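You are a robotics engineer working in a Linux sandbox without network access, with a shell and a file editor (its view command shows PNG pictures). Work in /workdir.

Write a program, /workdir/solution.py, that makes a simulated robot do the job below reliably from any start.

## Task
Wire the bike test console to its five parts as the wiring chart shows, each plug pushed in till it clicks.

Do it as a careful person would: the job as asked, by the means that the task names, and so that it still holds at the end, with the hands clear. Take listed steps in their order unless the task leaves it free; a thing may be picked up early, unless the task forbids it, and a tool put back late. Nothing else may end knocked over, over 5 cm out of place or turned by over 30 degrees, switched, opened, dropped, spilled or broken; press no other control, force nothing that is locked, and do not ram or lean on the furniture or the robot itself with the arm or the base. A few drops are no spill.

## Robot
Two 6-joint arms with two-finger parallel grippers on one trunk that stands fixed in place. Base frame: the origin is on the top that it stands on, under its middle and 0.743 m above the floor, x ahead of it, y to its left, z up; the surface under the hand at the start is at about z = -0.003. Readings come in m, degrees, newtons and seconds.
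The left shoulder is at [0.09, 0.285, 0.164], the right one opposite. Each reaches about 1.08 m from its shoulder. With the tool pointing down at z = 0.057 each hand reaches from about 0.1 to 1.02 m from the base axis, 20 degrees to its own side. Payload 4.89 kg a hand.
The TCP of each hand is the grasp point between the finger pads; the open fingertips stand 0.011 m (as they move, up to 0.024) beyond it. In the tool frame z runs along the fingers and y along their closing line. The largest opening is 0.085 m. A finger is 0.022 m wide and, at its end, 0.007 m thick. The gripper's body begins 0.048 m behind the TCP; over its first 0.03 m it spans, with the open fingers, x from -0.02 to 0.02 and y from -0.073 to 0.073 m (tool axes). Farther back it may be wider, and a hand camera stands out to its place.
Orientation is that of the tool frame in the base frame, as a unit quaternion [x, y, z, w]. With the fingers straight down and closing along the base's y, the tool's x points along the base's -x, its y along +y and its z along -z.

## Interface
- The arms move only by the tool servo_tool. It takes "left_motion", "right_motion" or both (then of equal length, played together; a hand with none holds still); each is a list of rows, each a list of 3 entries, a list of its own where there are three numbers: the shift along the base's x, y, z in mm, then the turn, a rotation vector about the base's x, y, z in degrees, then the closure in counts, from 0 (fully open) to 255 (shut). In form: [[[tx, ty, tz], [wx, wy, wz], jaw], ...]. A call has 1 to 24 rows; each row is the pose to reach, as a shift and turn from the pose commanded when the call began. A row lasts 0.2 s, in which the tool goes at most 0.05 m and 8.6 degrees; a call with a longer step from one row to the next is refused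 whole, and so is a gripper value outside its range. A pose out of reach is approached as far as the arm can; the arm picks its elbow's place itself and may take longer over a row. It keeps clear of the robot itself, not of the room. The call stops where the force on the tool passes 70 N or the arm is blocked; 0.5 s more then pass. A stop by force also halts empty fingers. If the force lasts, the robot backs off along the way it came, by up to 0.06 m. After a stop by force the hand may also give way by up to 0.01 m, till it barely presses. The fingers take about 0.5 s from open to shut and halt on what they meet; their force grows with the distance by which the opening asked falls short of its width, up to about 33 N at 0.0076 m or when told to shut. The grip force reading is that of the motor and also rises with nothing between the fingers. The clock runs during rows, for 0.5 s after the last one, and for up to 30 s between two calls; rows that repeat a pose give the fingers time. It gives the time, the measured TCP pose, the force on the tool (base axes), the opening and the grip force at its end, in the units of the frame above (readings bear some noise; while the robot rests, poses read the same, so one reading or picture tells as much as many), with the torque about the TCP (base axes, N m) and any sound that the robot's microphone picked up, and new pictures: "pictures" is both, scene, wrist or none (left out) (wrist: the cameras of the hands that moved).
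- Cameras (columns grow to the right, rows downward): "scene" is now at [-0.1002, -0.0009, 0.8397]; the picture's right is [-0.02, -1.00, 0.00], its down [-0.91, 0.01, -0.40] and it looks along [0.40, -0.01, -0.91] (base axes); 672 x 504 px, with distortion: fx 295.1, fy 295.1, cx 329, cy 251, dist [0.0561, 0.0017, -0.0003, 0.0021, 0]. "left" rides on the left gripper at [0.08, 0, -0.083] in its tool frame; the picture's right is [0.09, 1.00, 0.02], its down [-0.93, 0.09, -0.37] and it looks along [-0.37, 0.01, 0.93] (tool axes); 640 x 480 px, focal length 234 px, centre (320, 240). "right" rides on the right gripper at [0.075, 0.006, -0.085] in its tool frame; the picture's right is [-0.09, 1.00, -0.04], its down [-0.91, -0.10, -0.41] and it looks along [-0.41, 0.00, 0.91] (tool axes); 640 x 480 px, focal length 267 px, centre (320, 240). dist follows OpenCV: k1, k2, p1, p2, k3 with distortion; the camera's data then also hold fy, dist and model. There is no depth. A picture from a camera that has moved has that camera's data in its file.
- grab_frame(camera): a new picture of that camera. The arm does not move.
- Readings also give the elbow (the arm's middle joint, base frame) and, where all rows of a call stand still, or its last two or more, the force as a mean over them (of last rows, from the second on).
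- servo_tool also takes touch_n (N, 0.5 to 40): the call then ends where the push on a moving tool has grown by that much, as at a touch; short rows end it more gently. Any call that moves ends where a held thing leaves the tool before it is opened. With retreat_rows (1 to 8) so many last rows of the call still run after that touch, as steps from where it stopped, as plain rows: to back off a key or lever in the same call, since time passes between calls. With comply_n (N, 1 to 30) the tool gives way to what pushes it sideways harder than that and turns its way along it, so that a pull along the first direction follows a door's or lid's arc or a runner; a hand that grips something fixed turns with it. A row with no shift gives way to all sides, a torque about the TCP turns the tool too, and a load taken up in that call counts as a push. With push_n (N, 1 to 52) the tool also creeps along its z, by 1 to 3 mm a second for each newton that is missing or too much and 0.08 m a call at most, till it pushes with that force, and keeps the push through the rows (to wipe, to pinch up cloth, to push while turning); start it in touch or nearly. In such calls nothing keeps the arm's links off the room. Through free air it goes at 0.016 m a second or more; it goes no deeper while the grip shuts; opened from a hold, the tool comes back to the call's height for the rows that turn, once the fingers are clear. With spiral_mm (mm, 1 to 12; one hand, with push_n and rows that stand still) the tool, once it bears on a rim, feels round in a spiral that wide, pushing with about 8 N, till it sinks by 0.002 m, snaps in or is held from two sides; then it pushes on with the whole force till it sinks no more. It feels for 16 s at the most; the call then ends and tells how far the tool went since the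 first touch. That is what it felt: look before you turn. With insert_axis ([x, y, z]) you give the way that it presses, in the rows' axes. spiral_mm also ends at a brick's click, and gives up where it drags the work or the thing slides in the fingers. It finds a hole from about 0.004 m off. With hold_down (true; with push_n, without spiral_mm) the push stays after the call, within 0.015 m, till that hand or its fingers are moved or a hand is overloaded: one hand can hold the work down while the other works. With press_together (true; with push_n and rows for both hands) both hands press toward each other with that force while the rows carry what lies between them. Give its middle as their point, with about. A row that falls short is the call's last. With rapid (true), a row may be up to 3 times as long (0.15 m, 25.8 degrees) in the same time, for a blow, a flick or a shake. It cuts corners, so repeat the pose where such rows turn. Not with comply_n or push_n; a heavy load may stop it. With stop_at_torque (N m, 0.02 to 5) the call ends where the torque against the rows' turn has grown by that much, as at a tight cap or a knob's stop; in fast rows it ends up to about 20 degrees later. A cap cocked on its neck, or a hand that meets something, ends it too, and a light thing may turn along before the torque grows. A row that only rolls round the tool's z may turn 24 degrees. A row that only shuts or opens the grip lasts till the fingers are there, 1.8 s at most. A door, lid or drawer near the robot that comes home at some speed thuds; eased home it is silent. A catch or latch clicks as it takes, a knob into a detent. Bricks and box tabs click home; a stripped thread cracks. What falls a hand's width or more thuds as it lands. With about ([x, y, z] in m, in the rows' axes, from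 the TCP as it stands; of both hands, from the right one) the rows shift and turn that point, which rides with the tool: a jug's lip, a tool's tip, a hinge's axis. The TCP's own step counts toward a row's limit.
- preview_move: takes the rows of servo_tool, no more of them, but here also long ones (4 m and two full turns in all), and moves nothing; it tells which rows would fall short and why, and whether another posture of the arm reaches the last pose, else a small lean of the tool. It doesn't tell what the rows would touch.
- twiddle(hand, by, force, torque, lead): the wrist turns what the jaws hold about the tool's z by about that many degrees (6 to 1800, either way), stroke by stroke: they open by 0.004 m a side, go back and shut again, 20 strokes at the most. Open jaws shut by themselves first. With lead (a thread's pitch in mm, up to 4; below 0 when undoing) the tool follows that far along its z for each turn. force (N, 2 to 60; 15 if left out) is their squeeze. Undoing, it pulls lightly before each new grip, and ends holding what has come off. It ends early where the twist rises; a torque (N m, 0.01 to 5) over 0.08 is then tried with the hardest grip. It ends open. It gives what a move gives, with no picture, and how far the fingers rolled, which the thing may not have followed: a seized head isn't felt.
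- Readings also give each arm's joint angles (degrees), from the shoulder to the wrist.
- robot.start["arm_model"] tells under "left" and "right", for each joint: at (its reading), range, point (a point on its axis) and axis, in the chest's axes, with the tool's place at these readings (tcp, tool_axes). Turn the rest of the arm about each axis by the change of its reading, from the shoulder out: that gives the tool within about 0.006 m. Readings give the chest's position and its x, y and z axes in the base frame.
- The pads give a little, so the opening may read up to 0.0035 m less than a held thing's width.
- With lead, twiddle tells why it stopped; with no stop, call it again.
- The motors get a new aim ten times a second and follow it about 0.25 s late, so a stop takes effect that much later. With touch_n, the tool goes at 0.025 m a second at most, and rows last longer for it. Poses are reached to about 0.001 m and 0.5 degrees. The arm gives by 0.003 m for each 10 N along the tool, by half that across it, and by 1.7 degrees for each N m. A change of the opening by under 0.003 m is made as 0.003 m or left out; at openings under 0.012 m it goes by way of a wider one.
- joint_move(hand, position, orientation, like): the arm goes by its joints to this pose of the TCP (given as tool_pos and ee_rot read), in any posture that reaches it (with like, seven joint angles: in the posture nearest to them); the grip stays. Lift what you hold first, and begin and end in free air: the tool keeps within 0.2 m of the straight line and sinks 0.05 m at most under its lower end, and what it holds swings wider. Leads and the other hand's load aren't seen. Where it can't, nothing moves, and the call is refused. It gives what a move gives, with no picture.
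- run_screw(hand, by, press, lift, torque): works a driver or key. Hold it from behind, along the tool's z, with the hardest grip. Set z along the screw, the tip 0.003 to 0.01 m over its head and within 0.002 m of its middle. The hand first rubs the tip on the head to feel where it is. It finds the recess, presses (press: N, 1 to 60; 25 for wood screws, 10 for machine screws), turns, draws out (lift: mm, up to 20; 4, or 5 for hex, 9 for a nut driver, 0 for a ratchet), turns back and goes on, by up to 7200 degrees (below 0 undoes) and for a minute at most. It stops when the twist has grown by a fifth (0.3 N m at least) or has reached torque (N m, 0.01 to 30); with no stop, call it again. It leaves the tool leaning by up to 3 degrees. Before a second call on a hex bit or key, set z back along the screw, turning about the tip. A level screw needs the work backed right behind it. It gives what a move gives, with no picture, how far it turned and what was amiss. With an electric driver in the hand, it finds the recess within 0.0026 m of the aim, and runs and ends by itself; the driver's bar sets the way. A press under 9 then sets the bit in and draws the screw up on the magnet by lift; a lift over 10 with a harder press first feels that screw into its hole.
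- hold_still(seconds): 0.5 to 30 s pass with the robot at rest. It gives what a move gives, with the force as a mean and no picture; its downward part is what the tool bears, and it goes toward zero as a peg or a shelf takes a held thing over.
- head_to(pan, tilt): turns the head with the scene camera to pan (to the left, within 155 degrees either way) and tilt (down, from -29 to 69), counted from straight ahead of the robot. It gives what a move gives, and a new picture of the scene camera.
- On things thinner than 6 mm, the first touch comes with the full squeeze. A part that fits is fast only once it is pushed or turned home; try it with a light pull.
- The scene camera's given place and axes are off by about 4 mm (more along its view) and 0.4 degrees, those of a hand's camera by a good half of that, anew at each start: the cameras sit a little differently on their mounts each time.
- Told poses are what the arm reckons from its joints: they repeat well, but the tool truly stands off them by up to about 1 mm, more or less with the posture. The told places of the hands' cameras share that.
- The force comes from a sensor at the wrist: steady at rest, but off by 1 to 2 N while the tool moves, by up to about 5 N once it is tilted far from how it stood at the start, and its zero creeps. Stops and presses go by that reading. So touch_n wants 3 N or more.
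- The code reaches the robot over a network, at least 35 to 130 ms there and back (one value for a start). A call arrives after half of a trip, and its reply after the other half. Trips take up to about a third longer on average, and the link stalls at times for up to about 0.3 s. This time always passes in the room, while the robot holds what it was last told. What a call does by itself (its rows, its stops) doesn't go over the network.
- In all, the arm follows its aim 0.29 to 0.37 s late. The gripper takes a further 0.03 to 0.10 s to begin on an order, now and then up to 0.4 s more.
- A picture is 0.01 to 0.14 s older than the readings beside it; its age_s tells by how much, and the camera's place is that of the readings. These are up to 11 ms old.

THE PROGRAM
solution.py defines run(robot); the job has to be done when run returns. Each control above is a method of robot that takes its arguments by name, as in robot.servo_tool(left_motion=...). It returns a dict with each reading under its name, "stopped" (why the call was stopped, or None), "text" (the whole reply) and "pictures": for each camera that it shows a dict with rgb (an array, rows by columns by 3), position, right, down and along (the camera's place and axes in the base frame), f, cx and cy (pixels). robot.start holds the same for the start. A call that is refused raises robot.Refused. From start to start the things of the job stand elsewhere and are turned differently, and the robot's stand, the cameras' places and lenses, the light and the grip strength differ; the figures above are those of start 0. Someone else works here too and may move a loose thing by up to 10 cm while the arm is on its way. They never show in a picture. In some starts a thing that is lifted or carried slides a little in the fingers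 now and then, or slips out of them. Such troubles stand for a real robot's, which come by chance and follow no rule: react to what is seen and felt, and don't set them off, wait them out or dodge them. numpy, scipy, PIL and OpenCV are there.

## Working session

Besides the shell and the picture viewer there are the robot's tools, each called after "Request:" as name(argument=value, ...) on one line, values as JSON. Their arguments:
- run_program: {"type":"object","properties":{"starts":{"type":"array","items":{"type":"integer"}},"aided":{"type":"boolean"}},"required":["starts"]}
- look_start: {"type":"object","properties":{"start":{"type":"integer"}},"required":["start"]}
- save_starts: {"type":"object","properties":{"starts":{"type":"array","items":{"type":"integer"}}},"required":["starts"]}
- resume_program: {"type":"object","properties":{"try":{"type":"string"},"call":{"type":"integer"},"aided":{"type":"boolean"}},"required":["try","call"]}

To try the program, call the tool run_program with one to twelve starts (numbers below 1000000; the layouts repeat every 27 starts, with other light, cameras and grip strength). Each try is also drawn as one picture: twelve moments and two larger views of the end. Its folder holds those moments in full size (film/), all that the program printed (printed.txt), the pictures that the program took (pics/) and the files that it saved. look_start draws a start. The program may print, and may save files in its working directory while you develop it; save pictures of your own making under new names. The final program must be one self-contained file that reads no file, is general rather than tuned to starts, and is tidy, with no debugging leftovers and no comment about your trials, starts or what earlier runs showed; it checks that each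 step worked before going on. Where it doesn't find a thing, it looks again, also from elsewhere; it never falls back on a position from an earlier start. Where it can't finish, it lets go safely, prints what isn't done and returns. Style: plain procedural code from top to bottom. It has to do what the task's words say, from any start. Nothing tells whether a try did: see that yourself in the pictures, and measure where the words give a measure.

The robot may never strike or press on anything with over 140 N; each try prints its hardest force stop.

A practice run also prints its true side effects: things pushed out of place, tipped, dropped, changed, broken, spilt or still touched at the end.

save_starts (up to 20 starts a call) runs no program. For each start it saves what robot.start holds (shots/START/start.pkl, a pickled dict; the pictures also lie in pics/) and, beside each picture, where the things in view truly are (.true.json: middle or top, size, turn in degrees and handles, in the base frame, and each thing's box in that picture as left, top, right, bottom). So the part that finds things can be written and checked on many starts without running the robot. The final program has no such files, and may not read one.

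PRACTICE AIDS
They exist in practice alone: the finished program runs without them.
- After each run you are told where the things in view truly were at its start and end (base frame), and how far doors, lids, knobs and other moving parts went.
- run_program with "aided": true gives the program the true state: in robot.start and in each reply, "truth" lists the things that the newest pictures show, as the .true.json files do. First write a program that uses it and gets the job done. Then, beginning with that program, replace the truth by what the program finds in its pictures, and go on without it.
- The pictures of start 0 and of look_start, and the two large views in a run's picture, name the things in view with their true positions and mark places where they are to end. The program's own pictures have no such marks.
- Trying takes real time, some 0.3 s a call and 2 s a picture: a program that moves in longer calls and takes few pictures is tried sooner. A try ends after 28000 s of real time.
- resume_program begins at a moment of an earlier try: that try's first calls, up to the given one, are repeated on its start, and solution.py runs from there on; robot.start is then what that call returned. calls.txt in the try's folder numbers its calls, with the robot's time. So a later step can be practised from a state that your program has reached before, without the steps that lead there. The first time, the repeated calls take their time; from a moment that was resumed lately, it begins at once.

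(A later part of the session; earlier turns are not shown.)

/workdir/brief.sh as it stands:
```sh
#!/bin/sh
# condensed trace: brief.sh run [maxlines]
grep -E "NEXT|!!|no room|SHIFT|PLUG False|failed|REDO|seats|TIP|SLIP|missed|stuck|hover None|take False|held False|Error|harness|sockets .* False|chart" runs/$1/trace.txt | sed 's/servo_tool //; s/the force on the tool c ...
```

```bash
cd /workdir && cat parts/50_plan.py parts/70_run.py
```

```text
# ---------------------------------------------------------------- planning holds and ways

def clutter(job, ground, plug):
    """For each cell of a map, how high the things there stand, leaving out one plug."""
    points, heights = ground["points"], np.zeros(ground["seen"].shape)
    along, aside, _ = np.moveaxis(local(plug["pose"][:4], points), -1, 0)
    half = plug_size(job, plug["colour"], "width") / 2
    body = (along > -20 * MM) & (along < 24 * MM) & (np.abs(aside) < 3 * MM)
    outline = np.zeros(ground["view"]["rgb"].shape[:2], np.uint8)
    for solid in plug_solids(KINDS[plug["colour"]], job["scale"]):
        corners = project(ground["view"], placed(plug["pose"], solid))
        cv2.fillConvexPoly(outline, cv2.convexHull(np.rint(corners).astype(np.int32)), 1)
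    itself = sample(cv2.dilate(outline, np.ones((5, 5))), project(ground["view"], points)) > 0
    itself |= (along > -16 * MM) & (along < 32 * MM) & (np.abs(aside) < half + 1.5 * MM)
    for colour, cover in ground["cover"].items():
        level = np.full(heights.shape, 4.5 * MM)
        for socket in job["seated"]:
            if job["colours"][socket] == colour:
                level[np.linalg.norm(points - on_rail(job, 0, job["places"][socket], 0)[:3], axis=2) < 0.19] = 0.03
        on_top = (cover > 0.5) & body & ((along < 12 * MM) | (colour != "white"))
        if colour != plug["colour"] and on_top.sum() > 12:
            level[np.hypot(along, aside) < 0.05] += HEIGHT
            heights[on_top] = HEIGHT + 4 * MM
        heights = np.maximum(heights, level * ndimage.binary_opening((cover > 0.5) & ~itself, np.ones((2, 2))))
    for other in ground["plugs"]:
        if other is not plug:
            along, aside, _ = np.moveaxis(local(other["pose"], points), -1, 0)
            width, nose = plug_size(job, other["colour"], "width"), plug_size(job, other["colour"], "nose")
            slim = 6 * MM if KINDS[other["colour"]] == "block" else 3 * MM
            heights[(along > -24 * MM) & (along < BODY / 2 + nose) &
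                    (np.abs(aside) < np.where(np.abs(along) < BODY / 2, width / 2, slim))] += 10 * MM
    return heights


def without_cord(ground, heights, plug, steps):
    """The heights, leaving out so many steps of a plug's own cord."""
    line = np.zeros(heights.shape, np.uint8)
    cells = np.rint((plug["trail"][:steps, :3] - ground["corner"]) @ ground["axes"]).astype(np.int32)
    cv2.polylines(line, [cells], False, 1, 11)
    return heights * ((line == 0) | (ground["cover"][plug["colour"]] < 0.3))


def elbow_room(ground, heights, hold):
    """How far the nearest thing that stands higher than the fingertips lies from the open fingers of a hold."""
    along, aside, _ = np.abs(local(hold["at"], ground["points"][heights > hold["tips"]])).T
    room = np.maximum(along - PAD_HALF - 0.3 * hold["width"], aside - hold["gap"] / 2 - PAD_THICK)
    return room.min(initial=1.0)


def body_hold(job, hand, plug, along=-3.5 * MM, tips=MM, play=6 * MM):
    """A hold of a plug by its sides: where, how wide it is there, the opening and the fingertips' height."""
    width = plug_size(job, plug["colour"], "width")
    at = placed(plug["pose"], [along, 0, 0])
    raised = at[2] - job["table"][hand] - HEIGHT * job["scale"] / 2
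    return {"at": np.r_[at, plug["pose"][3], 0, 0], "width": width, "tips": max(tips, raised - 6 * MM),
            "gap": width + play + 4 * MM * abs(np.sin(2 * plug["pose"][5])), "step": 0, "roll": 0.0}


def cant(plug):
    """How far a plug with a flat nose lies rolled off its face; round noses go in any way up."""
    return plug["pose"][5] * (KINDS[plug["colour"]] == "block")


def plugging_hold(job, hand, ground, plug):
    """The hold in which a plug can be pushed home, or None if there is no room for the fingers."""
    heights = clutter(job, ground, plug)
    behind, left, _ = local(job["rail"], placed(plug["pose"], [BODY / 2, 0, 0]))
    if (behind > -18 * MM and abs(left) < 0.44) or abs(plug["pose"][4]) > 20 * DEG or abs(cant(plug)) > 35 * DEG:
        return None
    holds = [body_hold(job, hand, plug, along * MM, tips * MM, play * MM)
             for tips, play in ((1, 11), (1, 6), (4.6, 6)) for along in (-3.5, -8)]
    return next((hold for hold in holds if elbow_room(ground, heights, hold) > 0.5 * MM), None)


def shifting_holds(job, hand, ground, plug, heights):
    """Holds on a plug or on its cord that leave room for the fingers, each with its cost."""
    holds = [dict(body_hold(job, hand, plug, along * MM, tips * MM), cost=(0.6 * abs(along) + tips) * MM)
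             for along in (0, -6, 6, -12, 12, -17, 17) for tips in (1, 5.5)]
    trail, bare = plug["trail"], without_cord(ground, heights, plug, None)
    for i in range(4, min(len(trail) - 2, 40)):
        chord = trail[i - 2] - trail[i + 2]
        at = np.r_[np.mean(trail[i - 2:i + 3], 0)[:3], np.arctan2(chord[1], chord[0]), 0, 0]
        holds.append({"at": at, "width": 3.5 * MM, "gap": 14 * MM, "tips": 0.5 * MM, "step": i,
                      "cost": (12 + i) * MM + 0.1 * abs(cant(plug))})
    rooms = [elbow_room(ground, bare if hold["step"] else heights, hold) for hold in holds]
    return [dict(hold, cost=hold["cost"] + 10 * max(0, 3 * MM - room))
            for hold, room in zip(holds, rooms) if room > 0.3 * MM]


def place_costs(job, ground, taken, points, colour):
    """How ill places on a map suit a plug: for want of room, near the rail or the robot, or at its cord's end."""
    room = on_map(ground, ndimage.distance_transform_edt(ground["seen"] & ~taken) * ground["step"], points)
    cost = (10 * np.clip(0.034 - room, 0, None) + 8 * np.clip(local(job["rail"], points)[:, 0] + 0.07, 0, None)
            + 3 * np.clip(0.22 - points[:, 0], 0, None))
    for socket in job["seated"]:
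        if job["colours"][socket] == colour:
            away = np.linalg.norm(points - on_rail(job, -0.04, job["places"][socket], 0)[:3], axis=1)
            cost += 3 * np.clip(away - CORD + 0.04, 0, None)
    return cost


def shifts(job, hand, ground, plug, least, goal):
    """Ways to lay a plug free, some way off and toward a goal if one is given: (cost, hold, where the hold ends).

    Held at or near its body the plug swings round a point of its cord; held farther back it is drawn along it."""
    heights, pose, trail = clutter(job, ground, plug), np.r_[plug["pose"][:4], 0, 0], plug["trail"]
    others = without_cord(ground, heights, plug, 30)
    near_high = ndimage.distance_transform_edt(others < 8 * MM) * ground["step"]
    grid = ground["points"][::6, ::6].reshape(-1, 3)
    points = np.vstack([trail[:, :3], grid[np.linalg.norm(grid - pose[:3], axis=1) < 0.13]])
    way = np.linalg.norm((points - pose[:3])[:, :2], axis=1)
    costs = place_costs(job, ground, others > 0, points, plug["colour"]) + 0.7 * way + 5 * np.clip(least - way, 0, None)
    if goal is not None:
        costs += 1.5 * np.linalg.norm(points - goal, axis=1)
    pivot = trail[:25][-1, :3]
    spokes, spoke = (points - pivot) @ [1, 1j, 0], (pose[:3] - pivot) @ [1, 1j, 0]
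    swings = np.clip(np.angle(spokes / spoke), -45 * DEG, 45 * DEG)
    steps, found = np.arange(len(points)), []
    for hold in shifting_holds(job, hand, ground, plug, heights):
        if hold["step"] < 8:
            arms = (hold["at"][:3] - pose[:3]) @ [1, 1j, 0] * np.exp(1j * swings)
            ends = np.c_[points + np.c_[arms.real, arms.imag, 0 * way], hold["at"][3] + swings]
            cost = costs + 0.5 * np.clip(abs(spoke) - np.abs(spokes), 0, None)
        else:
            pulls = (steps * 5 * MM + 0.03)[:, None] * heading(hold["at"][3])[0]
            ends = np.c_[hold["at"][:3] - pulls, hold["at"][3] + 0 * way]
            cost = costs + (steps >= min(len(trail), 16)) + 3 * np.clip(0.2 - ends[:, 0], 0, None)
        for start, end, width in ((hold["at"][:3], ends[:, :3], 12 * MM), (pose[:3], points, 7 * MM)):
            passing = on_map(ground, near_high, start + np.linspace(0.1, 1, 12)[:, None, None] * (end - start))
            cost = cost + 12 * np.clip(min(width, on_map(ground, near_high, [start])[0]) - passing.min(0), 0, None)
        for _ in range(3):
            best = cost.argmin()
            found.append((cost[best] + hold["cost"], hold, np.r_[ends[best], 0, 0]))
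            cost[np.linalg.norm(points - points[best], axis=1) < 0.025] += 1
    return sorted(found, key=lambda shift: shift[0])


def grip_pose(job, hand, hold, lean, roll=0.0, turn=0.0):
    """The hand's pose for a hold; its lowest corner is as high over the table as the hold asks."""
    yaw = job["rail"][3] + wrap(hold["at"][3] + turn - job["rail"][3])
    ahead, left, up = attitude(yaw, lean, roll).T
    low = SHUT_TIP * up[2] + PAD_HALF * abs(ahead[2]) + (hold["gap"] / 2 + PAD_THICK) * abs(left[2])
    rise = job["table"][hand] + hold["tips"] + low - hold["at"][2]
    return np.r_[hold["at"][:3] + up * rise / up[2], yaw, lean, roll]


def plugging_grip(job, hand, plug, hold, lean):
    """The hand's pose for a hold on a plug, at a lean to it and square to the sides of a flat-nosed one."""
    return grip_pose(job, hand, hold, lean + plug["pose"][4], np.clip(cant(plug), -25 * DEG, 25 * DEG) + hold["roll"])


def pose_with(point, place, yaw, lean, roll=0.0):
    """The pose that brings a point of the hand to a place."""
    return np.r_[place - attitude(yaw, lean, roll) @ point, yaw, lean, roll]


def carrying_way(job, hand, start, end):
    """A low way for a held plug from above one pose to above another, clear of the rig and in reach, or None."""
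    for height in (0.088, 0.14):
        ends = [at_least(pose, job["table"][hand] + height) for pose in (start, end)]
        for lane in (0, 0.07, 0.1, 0.14):
            backs = [pose - np.r_[heading(job["rail"][3])[0], 0, 0, 0] * max(0, local(job["rail"], pose[:3])[0] + lane)
                     for pose in ends]
            way = [ends[0], *backs, ends[1]] if lane else ends
            if clear_of_rig(job, path_through(way[0], way[1:], 15 * MM), 20 * MM):
                if in_reach(job, hand, way):
                    return way
                break
    return None


def plugging_way(job, hand, start, end, step):
    """The way to a socket. To draw a lead out from among the others, it goes past the rail's end first."""
    if not step["draw"]:
        return carrying_way(job, hand, start, end)
    side = np.sign(job["places"][step["socket"]])
    for behind, left, yaw in ((-0.13, 0.48, 50), (-0.08, 0.46, 40), (-0.13, 0.43, 50), (-0.08, 0.41, 30)):
        far = on_rail(job, behind, left * side, 0.088, yaw * side * DEG, start[4])
        out = carrying_way(job, hand, start, far)
        back = out and carrying_way(job, hand, far, end)
        if back:
            return out + back
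    return None


def plugging_plan(job, hand, plug, hold, step):
    """The lean and roll at the socket with which a hand can both take a plug and push it home, or None."""
    rolls = (0,) if KINDS[plug["colour"]] == "block" else (0, 25, -25)
    for roll in np.array(rolls) * DEG:
        for lean in np.array([8, 15, 3]) * DEG:
            grip = plugging_grip(job, hand, plug, hold, lean)
            front = local(grip, placed(plug["pose"], [BODY * job["scale"] / 2, 0, 0]))
            home = pose_with(front, job["sockets"][hand][step["socket"]], job["rail"][3], lean, roll)
            before = nudged(home, ahead=-32 * MM)
            if (clear_of_rig(job, [grip, home], hold["gap"]) and in_reach(job, hand, [nudged(grip, up=0.05), grip])
                    and in_reach(job, hand, [before, home]) and plugging_way(job, hand, grip, before, step)):
                return {"lean": lean, "roll": roll}
    return None


# ---------------------------------------------------------------- the order of the work

def open_sockets(job, colour):
    """The sockets that a lead has yet to be plugged into, from left to right."""
    sockets = [i for i in range(10) if job["colours"][i] == colour and i not in job["seated"]]
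    return sorted(sockets, key=lambda i: -job["places"][i])


def opposed(job, first, second):
    """Whether two leads go to opposite ends of the rail. Such leads are too short to be hooked into each other."""
    return np.prod([job["places"][job["colours"].index(colour) + 5] for colour in (first, second)]) < 0


def setbacks(job, colour, place):
    return sum(past == colour and distance(there, place) < 0.02 for past, there in job["setbacks"])


def overview(job):
    """The head camera's map of the table, with where each lead lies and where its loose plugs seem to be."""
    view = make_view(job["robot"].grab_frame(camera="scene")["pictures"]["scene"])
    ground = table_map(job, view, on_rail(job, -0.17, 0, HEIGHT / 2)[:3], (0.25, 0.6), 2 * MM)
    ground["spots"] = {colour: plug_spots(ground, colour, job["scale"]) for colour in KINDS if open_sockets(job, colour)}
    ground["leads"] = {}
    for colour, cover in ground["cover"].items():
        rims = ndimage.binary_dilation(ground["cover"]["red"] + ground["cover"]["yellow"] > 0.3, iterations=2)
        labels, _ = ndimage.label((cover > 0.3) & ~(rims & (colour == "white")), np.ones((3, 3)))
        ground["leads"][colour] = (np.bincount(labels.ravel()) > 40)[labels] & (labels > 0)
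    return ground


def lead_curve(first, second):
    """Roughly how a cord lies between two ends (behind, left): as half an ellipse toward the robot."""
    second = first + (second - first) * min(1, 0.9 * CORD / (distance(first, second) + MM))
    depth = np.sqrt(max(0.05 ** 2, 2 * (CORD / np.pi) ** 2 - distance(first, second) ** 2 / 4))
    turns = np.linspace(0, np.pi, 40)[:, None]
    return (first + second) / 2 + (first - second) / 2 * np.cos(turns) - [depth, 0] * np.sin(turns)


def rate_step(job, loose, colour, pose, socket):
    """A step that takes a loose plug to a socket, with the trouble that it would meet and make."""
    ground, sockets = job["overview"], open_sockets(job, colour)
    begun = [job["colours"][i] for i in job["seated"]]
    reach = ndimage.binary_dilation(ground["leads"][colour], iterations=3)
    rivals = [other for other, lead in ground["leads"].items() if opposed(job, colour, other) and (reach & lead).any()]
    fingers = placed(pose, [[x * MM, y * MM, 0] for x in range(-14, 9, 3) for y in range(-16, 17, 2)])
    cost = 0.7 * any(on_map(ground, lead * 1.0, fingers).max() > 0.5
                     for other, lead in ground["leads"].items() if other != colour)
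    cost += 8 * any(len(open_sockets(job, other)) == 1 and colour not in begun[begun.index(other):] for other in rivals)
    ends = np.array([[-0.04, job["places"][i]] for i in (socket, (socket + 5) % 10)])
    curves, draw = [], False
    if len(sockets) == 1 or any(open_sockets(job, other) for other in rivals):
        curves.append((lead_curve(*ends), True))
    if len(sockets) == 2:
        mates = [local(job["rail"], there[:3])[:2] for other, there in loose if other == colour and there is not pose]
        mate = mates[0] if mates else ends[1]
        middle = local(job["rail"], np.vstack([ground["points"][reach], pose[:3]]).mean(0))[:2]
        side = np.linalg.det([mate - middle, local(job["rail"], pose[:3])[:2] - middle])
        twisted = not mates or socket != sockets[int(side < 0)] or (ends[0, 1] - mate[1]) * side < 0
        draw = twisted or any(other in begun for other in rivals)
        cost += 2 * twisted + draw * (0.5 if socket >= 5 else 30) + 3 * (not mates)
        curves.append((lead_curve(ends[0], np.array([-0.13, ends[1, 1]]) if draw else mate - [0.024, 0]), False))
    for other, there in loose:
        point, burdens = local(job["rail"], there[:3])[:2], [0]
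        for curve, final in curves if other != colour else ():
            near = np.linalg.norm(curve - point, axis=1).min()
            curve = curve[curve[:, 1].argsort()]
            inside = point[0] > np.interp(point[1], curve[:, 1], curve[:, 0], left=1, right=1)
            hooked = final * opposed(job, colour, other) * (10 if other in begun else 1.5)
            burdens.append(np.clip(2 - near / 0.02, 0, 1) * (1.5 if final else 0.8) + inside * (0.4 * final + hooked))
        cost += max(burdens)
    return {"cost": cost, "colour": colour, "pose": pose, "socket": socket, "draw": draw}


def next_step(job):
    """Looks over the table and picks the plug to do next; where one isn't seen, a place to look for it."""
    job["overview"] = overview(job)
    spots = job["overview"]["spots"]
    loose = [(colour, pose) for colour in spots for _, pose in spots[colour][:len(open_sockets(job, colour))]]
    steps = [rate_step(job, loose, colour, pose, socket) for colour, pose in loose for socket in open_sockets(job, colour)]
    for colour in spots:
        sockets = open_sockets(job, colour)
        places = [(13 - score, pose) for score, pose in spots[colour][len(sockets):]]
        places += [(15, on_rail(job, behind, left, HEIGHT / 2)) for behind in (-0.07, -0.19) for left in (0, 0.3, -0.3)]
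        steps += [{"cost": cost, "colour": colour, "pose": pose, "socket": max(sockets), "draw": len(sockets) == 2}
                  for cost, pose in places]
    return min(steps, key=lambda step: step["cost"] + setbacks(job, step["colour"], step["pose"]) ** 2)


def pick_hand(job, step):
    """The hand that can take a plug to its socket, else one that can at least shift it."""
    middle = (step["pose"][1] + on_rail(job, 0, job["places"][step["socket"]], 0)[1]) / 2
    hands = sorted(job["sockets"], key=lambda hand: -SIDE[hand] * middle,
                   reverse=setbacks(job, step["colour"], step["pose"]) % 3 == 2)
    holds = {hand: body_hold(job, hand, step) for hand in hands}
    for hand in hands:
        if plugging_plan(job, hand, step, holds[hand], step):
            return hand
    return next((hand for hand in hands if in_reach(job, hand, [grip_pose(job, hand, holds[hand], 0)])), hands[0])


def work_on(job, hand, step):
    """Plugs in the plug of a step, or lays it free if it can't be taken as it lies. Tells whether it is in."""
    colour, place = step["colour"], step["pose"]
    if not sight_socket(job, hand, step["socket"]):
        return False
    for _ in range(3):
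        ground = look_down(job, hand, place)
        plugs = [plug for plug in ground["plugs"] if plug["colour"] == colour]
        if not plugs:
            return False
        plug = min(plugs, key=lambda plug: distance(plug["pose"], place) - 0.03 * plug["share"])
        if distance(plug["pose"], place) < 0.04:
            break
        place = plug["pose"]
    look_aside(job, hand, ground, plug)
    for socket in open_sockets(job, colour):
        if np.linalg.norm(placed(plug["pose"], [BODY / 2 + 4 * MM, 0, 0]) - job["sockets"][hand][socket]) < 9 * MM:
            job["seated"][socket], job["popped"] = 0.0, True
            return True
    hold = plugging_hold(job, hand, ground, plug)
    flat = dict(plug, pose=plug["pose"] * [1, 1, 1, 1, 0, 0])
    plan = plugging_plan(job, hand, plug if hold else flat, hold or body_hold(job, hand, flat), step)
    tries = setbacks(job, colour, place)
    if hold and plan and tries % 3 != 2:
        return pick_up(job, hand, plug, hold, plan["lean"]) and deliver(job, hand, step, plan["roll"])
    goal = None if plan else on_rail(job, -0.11, job["places"][step["socket"]] / 2, 0)[:3]
    shift_plug(job, hand, ground, plug, goal, tries)
    return False


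def wire_up(job):
    for hand in HANDS:
        park(job, hand)
    if not find_rig(job):
        return
    for hand in HANDS:
        prepare(job, hand)
    for _ in range(50 if job["sockets"] else 0):
        if len(job["seated"]) < 10:
            step = next_step(job)
            hand, colour = pick_hand(job, step), step["colour"]
            plugged = work_on(job, hand, step)
            park(job, hand)
            job["setbacks"].append((colour, step["pose"]))
            stalled = len(open_sockets(job, colour)) == 1 and [past for past, _ in job["setbacks"]].count(colour) >= 5
            if stalled and not plugged:
                redo_lead(job, colour)
            if stalled or plugged:
                job["setbacks"] = [setback for setback in job["setbacks"] if setback[0] != colour]
        if job["popped"] or len(job["seated"]) == 10:
            check_seats(job)
            job["checks"] += len(job["seated"]) == 10
            if len(job["seated"]) == 10 and (not job["loose"] or job["checks"] >= 3):
                return


def run(robot):
    job = {"robot": robot, "reply": robot.start, "gap": dict.fromkeys(HANDS, WIDE), "mount": {}, "surveys": {},
           "sockets": {}, "sighted": {}, "table": {}, "places": SOCKET_PLACES.copy(), "colours": None, "walls": [],
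           "seated": {}, "loose": [], "setbacks": [], "pinched": [], "held": None, "popped": False, "checks": 0}
    job["aim"] = {hand: measured(job, hand) for hand in HANDS}
    try:
        wire_up(job)
    except robot.Refused as refusal:
        print("The robot refused a move:", refusal)
        if job["held"]:
            put_down(job, job["held"]["hand"])
        for hand in HANDS:
            let_go(job, hand, max(job["gap"][hand], 25 * MM))
    if job["colours"] is None:
        print("Not done: the rail and its chart were not found, so nothing is wired.")
        return
    missing = [socket for socket in range(10) if socket not in job["seated"] or socket in job["loose"]]
    for socket in missing:
        print(f"Not done: the {job['colours'][socket]} lead is not home in {'its part' if socket >= 5 else 'the console'}.")
    if not missing:
        print("All ten plugs clicked and are seen in their sockets.")
```

```bash
cd /workdir && cat parts/60_act.py
```

```text
# ---------------------------------------------------------------- handling plugs

def holds_on(job, hand, width, squarely=False):
    """Whether the fingers have a thing of a width between them; unless squarely, also from corner to corner."""
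    return 0.8 * width - 1.5 * MM < finger_gap(job, hand) < 1.35 * width + MM and not (
        squarely and abs(finger_gap(job, hand) - width) > 1.3 * MM)


def let_go(job, hand, gap):
    """Opens the fingers and lifts them off. Where a cord hangs on them, they go down again and strip it off."""
    set_gap(job, hand, gap)
    job["held"] = None
    low = job["aim"][hand]
    for back, left in ((0, 0), (0.03, 0), (0.03, 0.03), (0.03, -0.03)):
        way = [nudged(low, -back, left, 0.02), nudged(low, -back, left, 0.13)]
        if move(job, hand, way, **GENTLY) or not job["reply"]["stopped"]:
            return
        job["gap"][hand] = gap + 0.01
        move(job, hand, [nudged(low, up=0.02)], **GENTLY)


def put_down(job, hand):
    """Lays the held plug on a free place near by, or else right below."""
    held, now = job["held"], job["aim"][hand]
    if finger_gap(job, hand) > 2 * MM:
        ground = job["overview"]
        points = ground["points"][::10, ::10].reshape(-1, 3)
        taken = np.any([lead for colour, lead in ground["leads"].items() if colour != held["colour"]], 0)
        costs = place_costs(job, ground, taken, points, held["colour"]) + np.linalg.norm(points - now[:3], axis=1)
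        for point in points[np.argsort(costs)[:8]]:
            way = carrying_way(job, hand, now, pose_with(held["middle"], point, now[3], held["lean"]))
            if way:
                move(job, hand, way, **GENTLY)
                break
        now = job["aim"][hand]
        rest = np.r_[placed(now, held["middle"])[:2], job["table"][hand] + HEIGHT / 2 + 2 * MM]
        move(job, hand, [pose_with(held["middle"], rest, now[3], held["lean"])], pace=3 * MM, touch_n=4)
    let_go(job, hand, held["gap"])


def hover(job, hand, plug, hold, grip):
    """Looks at a plug again from just above its grip. Returns its pose by all looks, or None if it has been moved."""
    job["gap"][hand] = max(hold["gap"], 30 * MM)
    above = nudged(grip, up=0.055)
    if not (fly(job, hand, above, look=True) or move(job, hand, [above], look=True)):
        return None
    pose, shares = fit_lying(job, hand, plug["views"] + [hand_view(job, hand)], plug["colour"], plug["pose"])
    return pose if shares[-1] > 0.3 or hold["step"] else None


def take(job, hand, hold, grip):
    """Lowers the open fingers round a hold and shuts them. Tells whether they got down to it."""
    job["gap"][hand] = hold["gap"]
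    move(job, hand, [nudged(grip, up=22 * MM)], pace=11 * MM)
    unloaded = force(job, hand)[2]
    if not move(job, hand, [grip], pace=3 * MM, touch_n=4) or force(job, hand)[2] - unloaded > 4:
        return False
    set_gap(job, hand, 0)
    return True


def tipping_way(job, hand, plug, grip, end):
    """A way that rolls a flat-nosed plug onto its face just over the table, or None."""
    point, angle = local(grip, plug["pose"][:3]), np.clip(-1.5 * cant(plug), -52 * DEG, 52 * DEG)
    rolls = np.array([1, -1]) * angle * (-1) ** len(job["pinched"]) if abs(cant(plug)) > 70 * DEG else [angle]
    for roll in rolls:
        place = np.r_[placed(end, point)[:2], job["table"][hand] + 0.009 + 0.017 * roll ** 2]
        tipped = pose_with(point, place, end[3], end[4], roll * np.sign(np.cos(grip[3] - plug["pose"][3])))
        way = [nudged(grip, up=0.03), nudged(tipped, up=0.02), tipped]
        if clear_of_rig(job, way, 0.03) and in_reach(job, hand, way):
            return way
    return None


def shift_plug(job, hand, ground, plug, goal, tries):
    """Lays a plug where the fingers can get at it; the more tries it has had, the farther off."""
    options = shifts(job, hand, ground, plug, min(0.03 + 0.015 * tries, 0.08), goal)
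    options.sort(key=lambda shift: shift[0] + 0.05 * sum(distance(shift[1]["at"], at) < 0.012 for at in job["pinched"]))
    for _, hold, place in options[:6] + options[6:60:4]:
        turn = np.pi * (abs(wrap(hold["at"][3] - job["rail"][3])) > 110 * DEG)
        for lean, roll in np.array([(0, 0), (-15, 0), (15, 0), (-28, 0), (0, 14), (0, -14)]) * DEG:
            grip = grip_pose(job, hand, hold, lean, roll, turn)
            end = np.r_[placed(place, local(hold["at"], grip[:3])), grip[3] + wrap(place[3] - hold["at"][3]), grip[4:]]
            way = [nudged(grip, up=8 * MM), at_least(end, grip[2] + 8 * MM), nudged(end, up=2 * MM)]
            if clear_of_rig(job, [grip, end], hold["gap"]) and in_reach(job, hand, [nudged(grip, up=0.05), grip, end]):
                job["pinched"].append(hold["at"])
                if hover(job, hand, plug, hold, grip) is None:
                    return False
                if cant(plug) and not hold["step"]:
                    way = tipping_way(job, hand, plug, grip, end) or way
                moved = take(job, hand, hold, grip) and holds_on(job, hand, hold["width"]) and move(job, hand, way, **GENTLY)
                let_go(job, hand, hold["gap"] + 4 * MM)
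                return moved
    return False


def in_hand(job, hand, guess):
    """How the held plug seems to sit in the fingers, told from how it was taken, and how well that fits."""
    held, pose = job["held"], measured(job, hand)
    axes = attitude(*pose[3:]) @ attitude(0, -held["lean"])
    view = dict(seen_from(hand_view(job, hand), placed(pose, held["middle"]), axes), table=held["table"])
    if held["colour"] == "white":
        shaded = sample(view["rgb"], project(view, [[[x * MM, 0, 0] for x in range(-14, 10, 2)]]))
        view["table"] = np.median(shaded, (0, 1)) / [2.3, 2.0, 1.7]
    askew = np.interp(finger_gap(job, hand) / held["width"], [1.05, 1.2, 1.3], [0, 22 * DEG, 45 * DEG])
    fits = []
    for sunk, pitch in ((0, 0), (3, 0), (0, 12), (0, -12)):
        for roll in {askew, -askew}:
            start = np.r_[guess[:5] + [0, 0, -sunk * MM, 0, pitch * DEG], roll]
            fits.append(fit_plug([view], held["colour"], job["scale"], start, (1, 0.4, 1.5, 0.7, 4, 1 + 10 * askew),
                                 np.r_[np.zeros(5), roll]))
        seat, (share,) = max(fits, key=lambda fit: fit[1])
        if share > 0.6:
            break
    return seat, share


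def pick_up(job, hand, plug, hold, lean):
    """Grips a plug by its sides, with the hand at a lean to it. Tells whether it sits right in the fingers."""
    pose = hover(job, hand, plug, hold, plugging_grip(job, hand, plug, hold, lean))
    if pose is None:
        return False
    hold = dict(hold, at=np.r_[placed(pose, local(plug["pose"], hold["at"][:3])), pose[3], 0, 0])
    grip, squarely = plugging_grip(job, hand, dict(plug, pose=pose), hold, lean), KINDS[plug["colour"]] == "block"
    if take(job, hand, hold, grip) and holds_on(job, hand, hold["width"], squarely):
        job["held"] = dict(hold, hand=hand, colour=plug["colour"], lean=lean, table=plug["views"][0]["table"],
                           middle=local(measured(job, hand), pose[:3]) * [1, 0, 1], slip=np.zeros(6))
        job["held"]["seat"], share = in_hand(job, hand, np.zeros(6))
        if share > 0.2 and np.abs(job["held"]["seat"][:3]).max() < 3.5 * MM:
            return True
    let_go(job, hand, hold["gap"])
    return False


def still_held(job, hand):
    """Measures how far the plug has slid in the fingers. Tells whether it is still fit to be pushed home."""
    held = job["held"]
    seat, share = in_hand(job, hand, held["seat"])
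    slip = (seat - held["seat"]) * [1, 0, 1, 0, 1, 0]
    if abs(slip[0] + slip[2]) > 1.5 * MM or abs(slip[4]) > 6 * DEG:
        held["slip"] = slip
    return holds_on(job, hand, held["width"]) and share > 0.2 and np.abs(slip[:3]).max() < 4.5 * MM


def home_pose(job, socket, roll):
    """The hand's pose at which the held plug is fully in a socket."""
    held, yaw = job["held"], job["rail"][3]
    nose = plug_size(job, held["colour"], "nose")
    tip = held["middle"] + attitude(0, -held["lean"]) @ placed(held["slip"], [BODY * job["scale"] / 2 + nose, 0, 0])
    bottom = job["sockets"][held["hand"]][socket] + nose * heading(yaw)[0]
    return pose_with(tip, bottom, yaw, held["lean"] - held["slip"][4], roll)


def wiggle(job, hand):
    """Rocks a plug that binds in its socket, keeping up the push. Tells whether it clicked."""
    aim, held = job["aim"][hand], job["held"]
    mouth = held["middle"] + attitude(0, -held["lean"]) @ [BODY / 2 + 4 * MM, 0, 0]
    lag = np.r_[measured(job, hand)[:3] - aim[:3], 0, 0, 0]
    for yaw, lean in np.array([(0, 5), (0, -5), (3, 0), (-3, 0), (0, 0)]) * DEG:
        rocked = pose_with(mouth, placed(aim, mouth), aim[3] + yaw, aim[4] + lean, aim[5])
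        if clear_of_rig(job, [rocked + lag], held["width"], 0) or not (yaw or lean):
            move(job, hand, [rocked], pressing=True)
            if heard(job, CLICK):
                return True
    return False


def push(job, hand, home, nose, out):
    """Pushes the held plug home from so far out, giving way sideways. Tells whether it clicked, missed or stuck."""
    axes, unloaded = attitude(home[3]), force(job, hand)
    aim, clicked, binding = nudged(home, ahead=2.5 * MM - out), False, 27
    for _ in range(18):
        move(job, hand, [aim], pace=2.6 * MM, pressing=True)
        load = (force(job, hand) - unloaded) @ axes
        short = (home[:3] - measured(job, hand)[:3]) @ axes[:, 0]
        if clicked and (-load[0] > 22 or (-load[0] > 12 and short < MM)):
            break
        clicked = clicked or heard(job, CLICK)
        if not clicked and short > nose - 2.2 * MM and -load[0] > 11:
            return "missed"
        if -load[0] > 50 or short < -4 * MM or job["reply"]["stopped"]:
            break
        if not clicked and -load[0] > binding:
            clicked, binding = wiggle(job, hand), binding + 12
        aim = nudged(job["aim"][hand], 2.5 * MM, *np.clip(load[1:] / 5, -1, 1) * MM)
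    move(job, hand, [np.r_[measured(job, hand)[:3], job["aim"][hand][3:]]], pace=5 * MM, pressing=True)
    return "clicked" if clicked else "stuck"


def insert(job, hand, home, nose):
    """Pushes the held plug into the socket, feeling round for it if need be. Tells whether it clicked."""
    for left, up in ((0, 0), (0, 1.8), (0, -1.8), (1.8, 0), (-1.8, 0), (0, 3.6), (0, -3.6)):
        trial = nudged(home, 0, left * MM, up * MM)
        before = nudged(trial, ahead=-nose - 4 * MM)
        move(job, hand, [before], pace=8 * MM)
        outcome = push(job, hand, trial, nose, nose)
        if outcome == "clicked":
            return True
        move(job, hand, [before], pace=5 * MM)
        if outcome == "stuck" or finger_gap(job, hand) < 8 * MM:
            break
    move(job, hand, [nudged(home, ahead=-nose - 16 * MM)], pace=5 * MM)
    return False


def deliver(job, hand, step, roll):
    """Carries the held plug to its socket and pushes it home, or else lays it down. Tells whether it clicked."""
    held, socket = job["held"], step["socket"]
    nose = plug_size(job, held["colour"], "nose")
    before = nudged(home_pose(job, socket, roll), ahead=-nose - 16 * MM)
    way = plugging_way(job, hand, job["aim"][hand], before, step)
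    if way and move(job, hand, way + [before], look=True, **GENTLY) and still_held(job, hand):
        home = home_pose(job, socket, roll)
        if clear_of_rig(job, [home], held["width"], 0) and insert(job, hand, home, nose):
            job["seated"][socket] = roll
            let_go(job, hand, finger_gap(job, hand) + 9 * MM)
            return True
    put_down(job, hand)
    return False


def look_at_seats(job, sockets):
    """A hand near some sockets, and the plugs that it sees in them; it looks again at any that don't seem home."""
    hand = max(job["sockets"], key=lambda hand: SIDE[hand] * job["places"][sockets[0] % 5 + 5])
    heights = (0.14, 0.17, 0.2, 0.23)
    view = look_from(job, hand, on_rail(job, -0.05, job["places"][sockets].mean(), 0), heights, -15 * DEG)
    plugs = [seated_plug(job, hand, view, socket) for socket in sockets]
    for i, socket in enumerate(sockets):
        for behind in (-0.09, -0.03):
            if plugs[i] is None or plugs[i]["out"] > PROUD:
                view = look_from(job, hand, on_rail(job, behind, job["places"][socket], 0), heights, -15 * DEG)
                plugs[i] = seated_plug(job, hand, view, socket) or plugs[i]
    return hand, plugs


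def grip_seated(job, hand, plug, socket):
    """Grips a plug that is in a socket. Tells whether it is held."""
    hold = dict(body_hold(job, hand, plug, play=9 * MM), roll=job["seated"].pop(socket))
    leans = [lean for lean in np.array([8, 15, 22]) * DEG
             if clear_of_rig(job, [plugging_grip(job, hand, plug, hold, lean)], hold["gap"])]
    gripped = bool(leans) and pick_up(job, hand, plug, hold, leans[0])
    job["seated"][socket] = hold["roll"]
    return gripped


def check_seats(job):
    """Looks whether the plugs are still in their sockets, and pushes home those that stand out."""
    job["popped"], job["loose"] = False, []
    for group in (range(5), (5, 6), (7, 8, 9)):
        sockets = [socket for socket in group if socket in job["seated"]]
        if not sockets:
            continue
        hand, plugs = look_at_seats(job, sockets)
        for socket, plug in zip(sockets, plugs):
            if plug is None:
                del job["seated"][socket]
            elif plug["out"] > PROUD:
                job["loose"].append(socket)
                if grip_seated(job, hand, plug, socket):
                    home = nudged(job["aim"][hand], ahead=plug["out"])
                    push(job, hand, home, plug_size(job, plug["colour"], "nose"), plug["out"])
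                    let_go(job, hand, job["held"]["gap"])
        park(job, hand)


def redo_lead(job, colour):
    """Unplugs the one seated end of a lead whose other end can't be had, and draws the lead out by it."""
    socket = next(socket for socket in job["seated"] if job["colours"][socket] == colour)
    hand, (plug,) = look_at_seats(job, [socket])
    if plug is None:
        del job["seated"][socket]
    elif sight_socket(job, hand, socket % 5 + 5) and grip_seated(job, hand, plug, socket):
        move(job, hand, [nudged(job["aim"][hand], ahead=-30 * MM)], pace=2.5 * MM)
        if holds_on(job, hand, job["held"]["width"]):
            del job["seated"][socket]
            deliver(job, hand, {"socket": socket % 5 + 5, "draw": True}, 0.0)
        else:
            let_go(job, hand, job["held"]["gap"])
    park(job, hand)
```

Request:
run_program(starts=[4,0], aided=true)

```text
start 4: the program ran to its end; ended at 1006 s after 646 calls; force stops 0; side effects: none; picture: runs/013_start4/film.png
truly, at the start (base frame, m): red lead middle [0.207, 0.259, 0.001]; red plug middle [0.323, 0.302, 0.005], turned -80.0 degrees; red plug middle [0.304, 0.276, 0.005], turned -61.0 degrees; blue lead middle [0.243, -0.015, 0.003]; blue plug middle [0.343, 0.044, 0.005], turned -84.0 degrees; blue plug middle [0.357, 0.0, 0.005], turned -64.0 degrees; yellow lead middle [0.272, -0.427, 0.001]; yellow plug middle [0.361, -0.36, 0.005], turned -75.0 degrees; yellow plug middle [0.399, -0.421, 0.005], turned -72.0 degrees; green lead middle [0.217, 0.103, 0.004]; green plug middle [0.294, 0.21, 0.005], turned -66.0 degrees; green plug middle [0.34, 0.11, 0.005], turned -67.0 degrees; white lead middle [0.366, -0.267, 0.001]; white plug middle [0.469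, -0.248, 0.005], turned -108.0 degrees; white plug middle [0.486, -0.32, 0.005], turned -94.0 degrees; wiring chart middle [0.649, -0.014, 0.192], turned -76.0 degrees
truly, at the end (base frame, m): red lead middle [0.295, 0.138, 0.014]; red plug middle [0.365, 0.282, 0.039], turned -76.0 degrees; red plug middle [0.425, 0.041, 0.039], turned -77.0 degrees; blue lead middle [0.304, 0.057, 0.018]; blue plug middle [0.394, 0.165, 0.039], turned -76.0 degrees; blue plug middle [0.434, 0.001, 0.039], turned -76.0 degrees; yellow lead middle [0.357, -0.155, 0.015]; yellow plug middle [0.444, -0.039, 0.039], turned -76.0 degrees; yellow plug middle [0.489, -0.223, 0.039], turned -77.0 degrees; green lead middle [0.377, -0.218, 0.02]; green plug middle [0.453, -0.078, 0.039], turned -76.0 degrees; green plug middle [0.51, -0.31, 0.039], turned -77.0 degrees; white lead middle [0.407, -0.282, 0.015]; white plug middle [0.461, -0.118, 0.039], turned -76.0 degrees; white plug middle [0.531, -0.403, 0.039], turned -77.0 degrees
All ten plugs clicked and are seen in their sockets.

start 0: the program ran to its end; ended at 1736 s after 1446 calls; force stops 0; side effects: none; picture: runs/013_start0/film.png
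truly, at the start (base frame, m): red lead middle [0.278, 0.323, -0.001]; red plug middle [0.428, 0.386, 0.003], turned -64.0 degrees; red plug middle [0.335, 0.306, 0.003], turned -47.0 degrees; blue lead middle [0.164, 0.104, 0.001]; blue plug middle [0.268, 0.125, 0.003], turned -104.0 degrees; blue plug middle [0.275, 0.053, 0.003], turned -95.0 degrees; yellow lead middle [0.173, -0.257, -0.001]; yellow plug middle [0.31, -0.249, 0.004], turned -59.0 degrees; yellow plug middle [0.248, -0.307, 0.003], turned -107.0 degrees; green lead middle [0.125, 0.201, 0.0]; green plug middle [0.211, 0.237, 0.003], turned -100.0 degrees; green plug middle [0.266, 0.146, 0.004], turned -94.0 degrees; white lead middle [0.179, -0.064, -0.001]; white plug middle [0.291, -0.071, 0.003], turned -98.0 degrees; white plug middle [0.288, -0.098, 0.003], turned -104.0 degrees; wiring chart middle [0.591, -0.013, 0.211], turned -101.0 degrees
truly, at the end (base frame, m): red lead middle [0.325, 0.252, 0.012]; red plug middle [0.448, 0.351, 0.037], turned -100.0 degrees; red plug middle [0.401, 0.107, 0.037], turned -102.0 degrees; blue lead middle [0.352, 0.098, 0.051]; blue plug middle [0.393, 0.067, 0.037], turned 79.0 degrees; blue plug middle [0.425, 0.233, 0.037], turned -101.0 degrees; yellow lead middle [0.263, -0.052, 0.015]; yellow plug middle [0.385, 0.027, 0.037], turned -101.0 degrees; yellow plug middle [0.348, -0.159, 0.037], turned -101.0 degrees; green lead middle [0.259, -0.088, 0.016]; green plug middle [0.377, -0.013, 0.037], turned -101.0 degrees; green plug middle [0.33, -0.247, 0.037], turned -103.0 degrees; white lead middle [0.179, -0.067, -0.001]; white plug middle [0.291, -0.071, 0.003], turned -96.0 degrees; white plug middle [0.288, -0.098, 0.003], turned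 -99.0 degrees
Not done: the white lead is not home in the console.
Not done: the white lead is not home in its part.
```

```bash
cd /workdir && ./brief.sh 013_start4 45; echo; ./brief.sh 013_start0 50
```

```text
[21 t44] NEXT yellow [-178, -286, 1] -> 2 right  0.0
[54 t104] NEXT white [-44, -204, -36] -> 4 right  0.0
[84 t153] NEXT yellow [-156, -284, -89] -> 7 right  0.0
[115 t205] NEXT white [-42, -276, -36] -> 9 right  0.0
[145 t256] NEXT green [-84, 172, 9] -> 8 right  0.7
[179 t323] NEXT red [-78, 342, 16] -> 0 left  0.2
[211 t379] NEXT red [-58, 342, 61] -> 5 left  0.9
[224 t411]   SHIFT True goal to [-103, 206, 19]
[231 t414] NEXT red [-94, 216, 24] -> 5 left  1.6
[262 t464] NEXT green [-128, 84, 84] -> 3 right  0.7
[264 t471]   no room [ 6.1 -0.0 -0.0]
[267 t471]   SHIFT False  to [-159, 87, 0]
[272 t475] NEXT green [-128, 84, 84] -> 3 right  0.7
[274 t482]   no room [ 6.4 -0.0 -0.0]
[277 t482]   SHIFT False  to [-159, 87, 0]
[282 t487] NEXT green [-128, 84, 84] -> 3 left  0.7
[284 t494]   no room [ 3.8 -0.0 -0.0]
[287 t494]   SHIFT False  to [-159, 87, 0]
[292 t498] NEXT green [-128, 84, 84] -> 3 right  0.7
[294 t505]   no room [ 6.3 -0.0 -0.0]
[297 t505]   SHIFT False  to [-159, 87, 0]
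[305 t509] NEXT blue [-70, 0, 0] -> 6 left DRAW 15.0
[308 t518]   no room [5.1 0.0 0.0]
[319 t518]   SHIFT False  to [-86, 125, 0]
[328 t524] NEXT blue [-70, 300, 0] -> 6 left DRAW 15.0
[331 t534]   no room [ 5.2 -0.0 -0.0]
[342 t534]   SHIFT False  to [-87, 125, 0]
[350 t540] NEXT blue [-70, -300, 0] -> 6 right DRAW 15.0
[362 t549] NEXT blue [-190, 0, 0] -> 6 left DRAW 15.0
[365 t559]   no room [ 5.9 -0.0 -0.0]
[376 t559]   SHIFT False  to [-86, 125, 0]
[384 t564] NEXT blue [-190, 300, 0] -> 6 right DRAW 15.0
[387 t576]   no room [ 5.7 -0.0 -0.0]
[393 t576]   SHIFT False  to [-86, 126, 0]
[406 t581] NEXT blue [-190, -300, 0] -> 6 right DRAW 15.0
[412 t590] NEXT green [-70, 0, 0] -> 3 right  15.0
[415 t599]   no room [ 6.2 -0.0 -0.0]
[418 t599]   SHIFT False  to [-159, 86, 0]
[420 t608] seats right {8: 0.5}
[426 t616]   !! None ['heard: pop']
[447 t668] REDO green
[448 t672] seats left {0: 0.4, 2: 0.0, 4: 1.0}
[450 t679] seats left {5: 0.4}
[452 t686] seats right {7: 0.4, 8: 0.0, 9: 0.1}
[457 t690] NEXT green [-168, -54, 91] -> 3 right  3.6

[19 t42] NEXT red [-112, 264, 56] -> 0 left  0.0
[49 t90] NEXT red [-40, 352, 56] -> 5 left  0.0
[61 t121]   SHIFT True goal to [-81, 231, 12]
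[66 t124] NEXT red [-60, 234, 4] -> 5 left  0.0
[98 t170] NEXT white [-86, -112, 4] -> 4 right  0.0
[106 t181]   !! stopped in row 8 (right hand): touch
[106 t183]     take False lean 8 step 0 w/gap/tips [13.1 19.1  1.0] read 18.9
[109 t191]     pick_up failed (array([-0.1, -0.1, -0.4,  0.1,  1.0, -0.1]), np.float64(0.6560313790438391))
[124 t194] NEXT white [-84, -140, -4] -> 9 right  0.8
[143 t210]   !! stopped in row 8 (right hand): touch
[143 t212]     take False lean 8 step 0 w/gap/tips [13.1 19.1  1.0] read 19.2
[146 t219]     pick_up failed (array([-0.1, -0.1, -0.4,  0.1,  1.0, -0.1]), np.float64(0.6560313790438391))
[149 t222] NEXT yellow [-34, -286, 41] -> 2 right  1.0
[160 t249]   SHIFT True goal to [-86, -218, 21]
[172 t252] NEXT yellow [-86, -352, -11] -> 7 left  0.0
[214 t301] NEXT white [-84, -140, -4] -> 9 right  0.0
[232 t313]   !! stopped in row 8 (right hand): touch
[232 t315]     take False lean 8 step 0 w/gap/tips [13.1 19.1  1.0] read 19.2
[235 t323]     pick_up failed (array([ 0.2, -0.0, -0.5,  0.1,  3.4, -0.1]), np.float64(0.8028062850750336))
[240 t326] NEXT white [-86, -112, 4] -> 4 right  0.0
[248 t337]   !! stopped in row 8 (right hand): touch
[248 t339]     take False lean 8 step 0 w/gap/tips [13.1 19.1  1.0] read 19.5
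[251 t347]     pick_up failed (array([ 0.2, -0.0, -0.5,  0.1,  3.4, -0.1]), np.float64(0.8028062850750336))
[256 t350] NEXT yellow [-68, -190, 41] -> 2 right  1.8
[258 t356]   no room [ 5.3 -0.0 -0.0]
[270 t374]   SHIFT True  to [-129, -207, -12]
[275 t377] NEXT yellow [-94, -192, 34] -> 2 right  1.8
[308 t428] NEXT green [-154, 96, 11] -> 8 right  1.8
[310 t435]   no room [ 7.0 -0.0  0.0]
[322 t454]   SHIFT True  to [-234, 59, 35]
[327 t459] NEXT green [-180, 84, 11] -> 8 right  2.0
[329 t466]   no room [ 7.0 -0.0  0.0]
[341 t484]   SHIFT True  to [-218, 94, 41]
[346 t488] NEXT green [-180, 122, 26] -> 8 right  1.2
[381 t549] NEXT green [-198, 64, 109] -> 3 left  1.5
[398 t582]     push missed  -13.5/8 -13.2/15 side [0.0 0.0] [0.8 1.9]
[402 t586]     push missed  -13.7/8 -13.4/15 side [ 0.1 -0.1] [1.2 1.8]
[406 t590]     push missed  -13.5/9 -13.3/15 side [-0.0  0.1] [1.1 2.0]
[410 t594]     push missed  -13.6/8 -13.4/14 side [-0.1  0.0] [0.7 2.1]
[414 t598]     push missed  -11.9/5 -11.6/13 side [0.2 0.3] [2.0 2.9]
[418 t602]     push missed  -13.7/11 -13.4/20 side [-0.0  0.6] [1.8 4.8]
[422 t606]     push missed  -13.6/9 -13.4/18 side [-0.1  0.0] [1.8 4.8]
[430 t624]   PLUG False
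[435 t628] NEXT green [-78, -26, 26] -> 3 left  0.8
[468 t671] NEXT blue [-130, 10, 19] -> 6 left DRAW 1.2
[470 t677]   no room [ 4.7 -0.0 -0.0]
[484 t696]   SHIFT True  to [-172, 11, 53]
[491 t699] NEXT blue [-144, 44, 41] -> 6 left DRAW 0.5
[531 t778] NEXT blue [-126, 114, -41] -> 1 left  0.7
[533 t784]   no room [  9.9  -0.0 -17.0]
```

```bash
cd /workdir && head -12 runs/013_start0/trace.txt | cut -c1-200; sed -n '/^\[98 /,/^\[149 /p' runs/013_start0/trace.txt | cut -c1-200; cat calls.py; python3 calls.py 013_start0 103-109
```

```text
[3 t0] rail [393.3  32.2   0.0 -11.5   0.0   0.0] 0.87
[4 t12] mount [ 1.0 -1.1  2.4  0.0 -0.0  0.2] 1.0
[8 t21] sockets left True [392.9  25.6  -3.4 -11.0] 0.969 {0, 1, 2, 3, 4, 5, 6, 7, 8}
[10 t29] mount [ 2.1 -0.4 -3.3 -0.0  0.0 -0.0] 0.99
[14 t38] sockets right True [393.3  26.2  -2.6 -11.1] 0.97 {0, 1, 2, 3, 4, 6, 7, 8}
[19 t42] NEXT red [-112, 264, 56] -> 0 left  0.0
[20 t46]   look [('r', -114, 258, 54, 0.96)]
[25 t52]     hover [ 6.8 -0.0  0.0] [0.89, 0.92, 0.93] err [ 0.2 -0.3  0.4] tilt 90
[28 t57]     take True lean 8 step 0 w/gap/tips [13.1 24.1  1.0] read 13.1
[33 t70]     held True [-0.1 -0.6  1.9] -> [ 0.2 -0.5  2.4] 0.71  err [-0.0 -0.3 -0.0] tilt 90 hole [-0.2  0.0]
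[43 t80]     push clicked  -12.1/2 -9.9/4 -7.8/4 -6.1/5 -4.6/10 -2.7/11 -0.1/11* 0.0/20 -0.2/1 side [-0.6  0.7] [-0.6 -0.5]
[46 t88]   PLUG True
[98 t170] NEXT white [-86, -112, 4] -> 4 right  0.0
[99 t174]   look [('w', -87, -115, 3, 0.85), ('w', -84, -142, -1, 0.71)]
[104 t180]     hover [ 5.0 -0.0 -0.0] [0.84, 0.56, 0.85] err [ 1.3  0.0 -0.7] tilt 90
[106 t181]   !! servo_tool stopped in row 8 (right hand): the force on the tool changed by as much as was asked; the commanded pose now lies on the row's line, as far along as t []
[106 t183]     take False lean 8 step 0 w/gap/tips [13.1 19.1  1.0] read 18.9
[109 t191]     pick_up failed (array([-0.1, -0.1, -0.4,  0.1,  1.0, -0.1]), np.float64(0.6560313790438391))
[124 t194] NEXT white [-84, -140, -4] -> 9 right  0.8
[125 t199] sockets right True [393.3  26.3  -2.6 -11.1] 0.969 {0, 1, 2, 3, 4, 6, 7, 8, 9}
[126 t202]   look [('w', -87, -115, 4, 0.85), ('w', -84, -142, 0, 0.82)]
[141 t208]     hover [ 5.6 -0.0  0.0] [0.85, 0.57, 0.99] err [1.3 0.5 0.0] tilt 90
[143 t210]   !! servo_tool stopped in row 8 (right hand): the force on the tool changed by as much as was asked; the commanded pose now lies on the row's line, as far along as t []
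[143 t212]     take False lean 8 step 0 w/gap/tips [13.1 19.1  1.0] read 19.2
[146 t219]     pick_up failed (array([-0.1, -0.1, -0.4,  0.1,  1.0, -0.1]), np.float64(0.6560313790438391))
[149 t222] NEXT yellow [-34, -286, 41] -> 2 right  1.0
import pickle,sys,re
st,log=pickle.load(open(f'/workdir/runs/{sys.argv[1]}/log.pkl','rb'))
for a in sys.argv[2:]:
  a=[int(x) for x in a.split('-')]
  for i in range(a[0],a[-1]+1):
    n,k,q=log[i-1]
    if n!='servo_tool': continue
    h='left' if 'left_motion' in k else 'right'; m=k[h+'_motion']
    ex=[l[:170] for l in q['text'].split('\n') if not re.match(r'(left|right)_|chest|head|clock|.*joints allow|picture',l)]
    print(i,h[0],len(m),[round(x,1) for x in m[-1][0]],q[h+'_tool_pos'],q[h+'_contact_force'],q[h+'_moment'],round(q[h+'_finger_gap']*1000,1),*ex[:2])
104 r 7 [-68.3, -78.9, -28.7] [0.2803, -0.0693, 0.0789] [-0.7, 0.7, -0.1] [-0.08, -0.09, -0.06] 30.1
105 r 4 [1.1, -0.0, -33.0] [0.2814, -0.0692, 0.0454] [-0.3, -0.2, 0.0] [0.04, -0.05, -0.02] 18.9
106 r 8 [0.0, 0.0, -22.0] [0.2815, -0.0689, 0.0289] [-0.3, 0.0, 1.4] [0.04, -0.04, -0.02] 18.9 stopped in row 8 (right hand): the force on the tool changed by as much as was asked; the commanded pose now lies on the row's line, as far along as the tool got
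107 r 1 [0.0, 0.0, 0.0] [0.2814, -0.0689, 0.0289] [-0.7, 0.0, 0.2] [0.03, -0.06, -0.03] 18.9
108 r 24 [0.0, 0.0, 115.7] [0.2813, -0.0694, 0.1447] [-0.6, 0.5, -0.2] [-0.05, -0.08, -0.04] 18.9
109 r 3 [0.0, 0.0, 14.3] [0.2808, -0.0694, 0.1588] [-0.4, -0.1, -0.1] [0.03, -0.06, -0.03] 18.9
```

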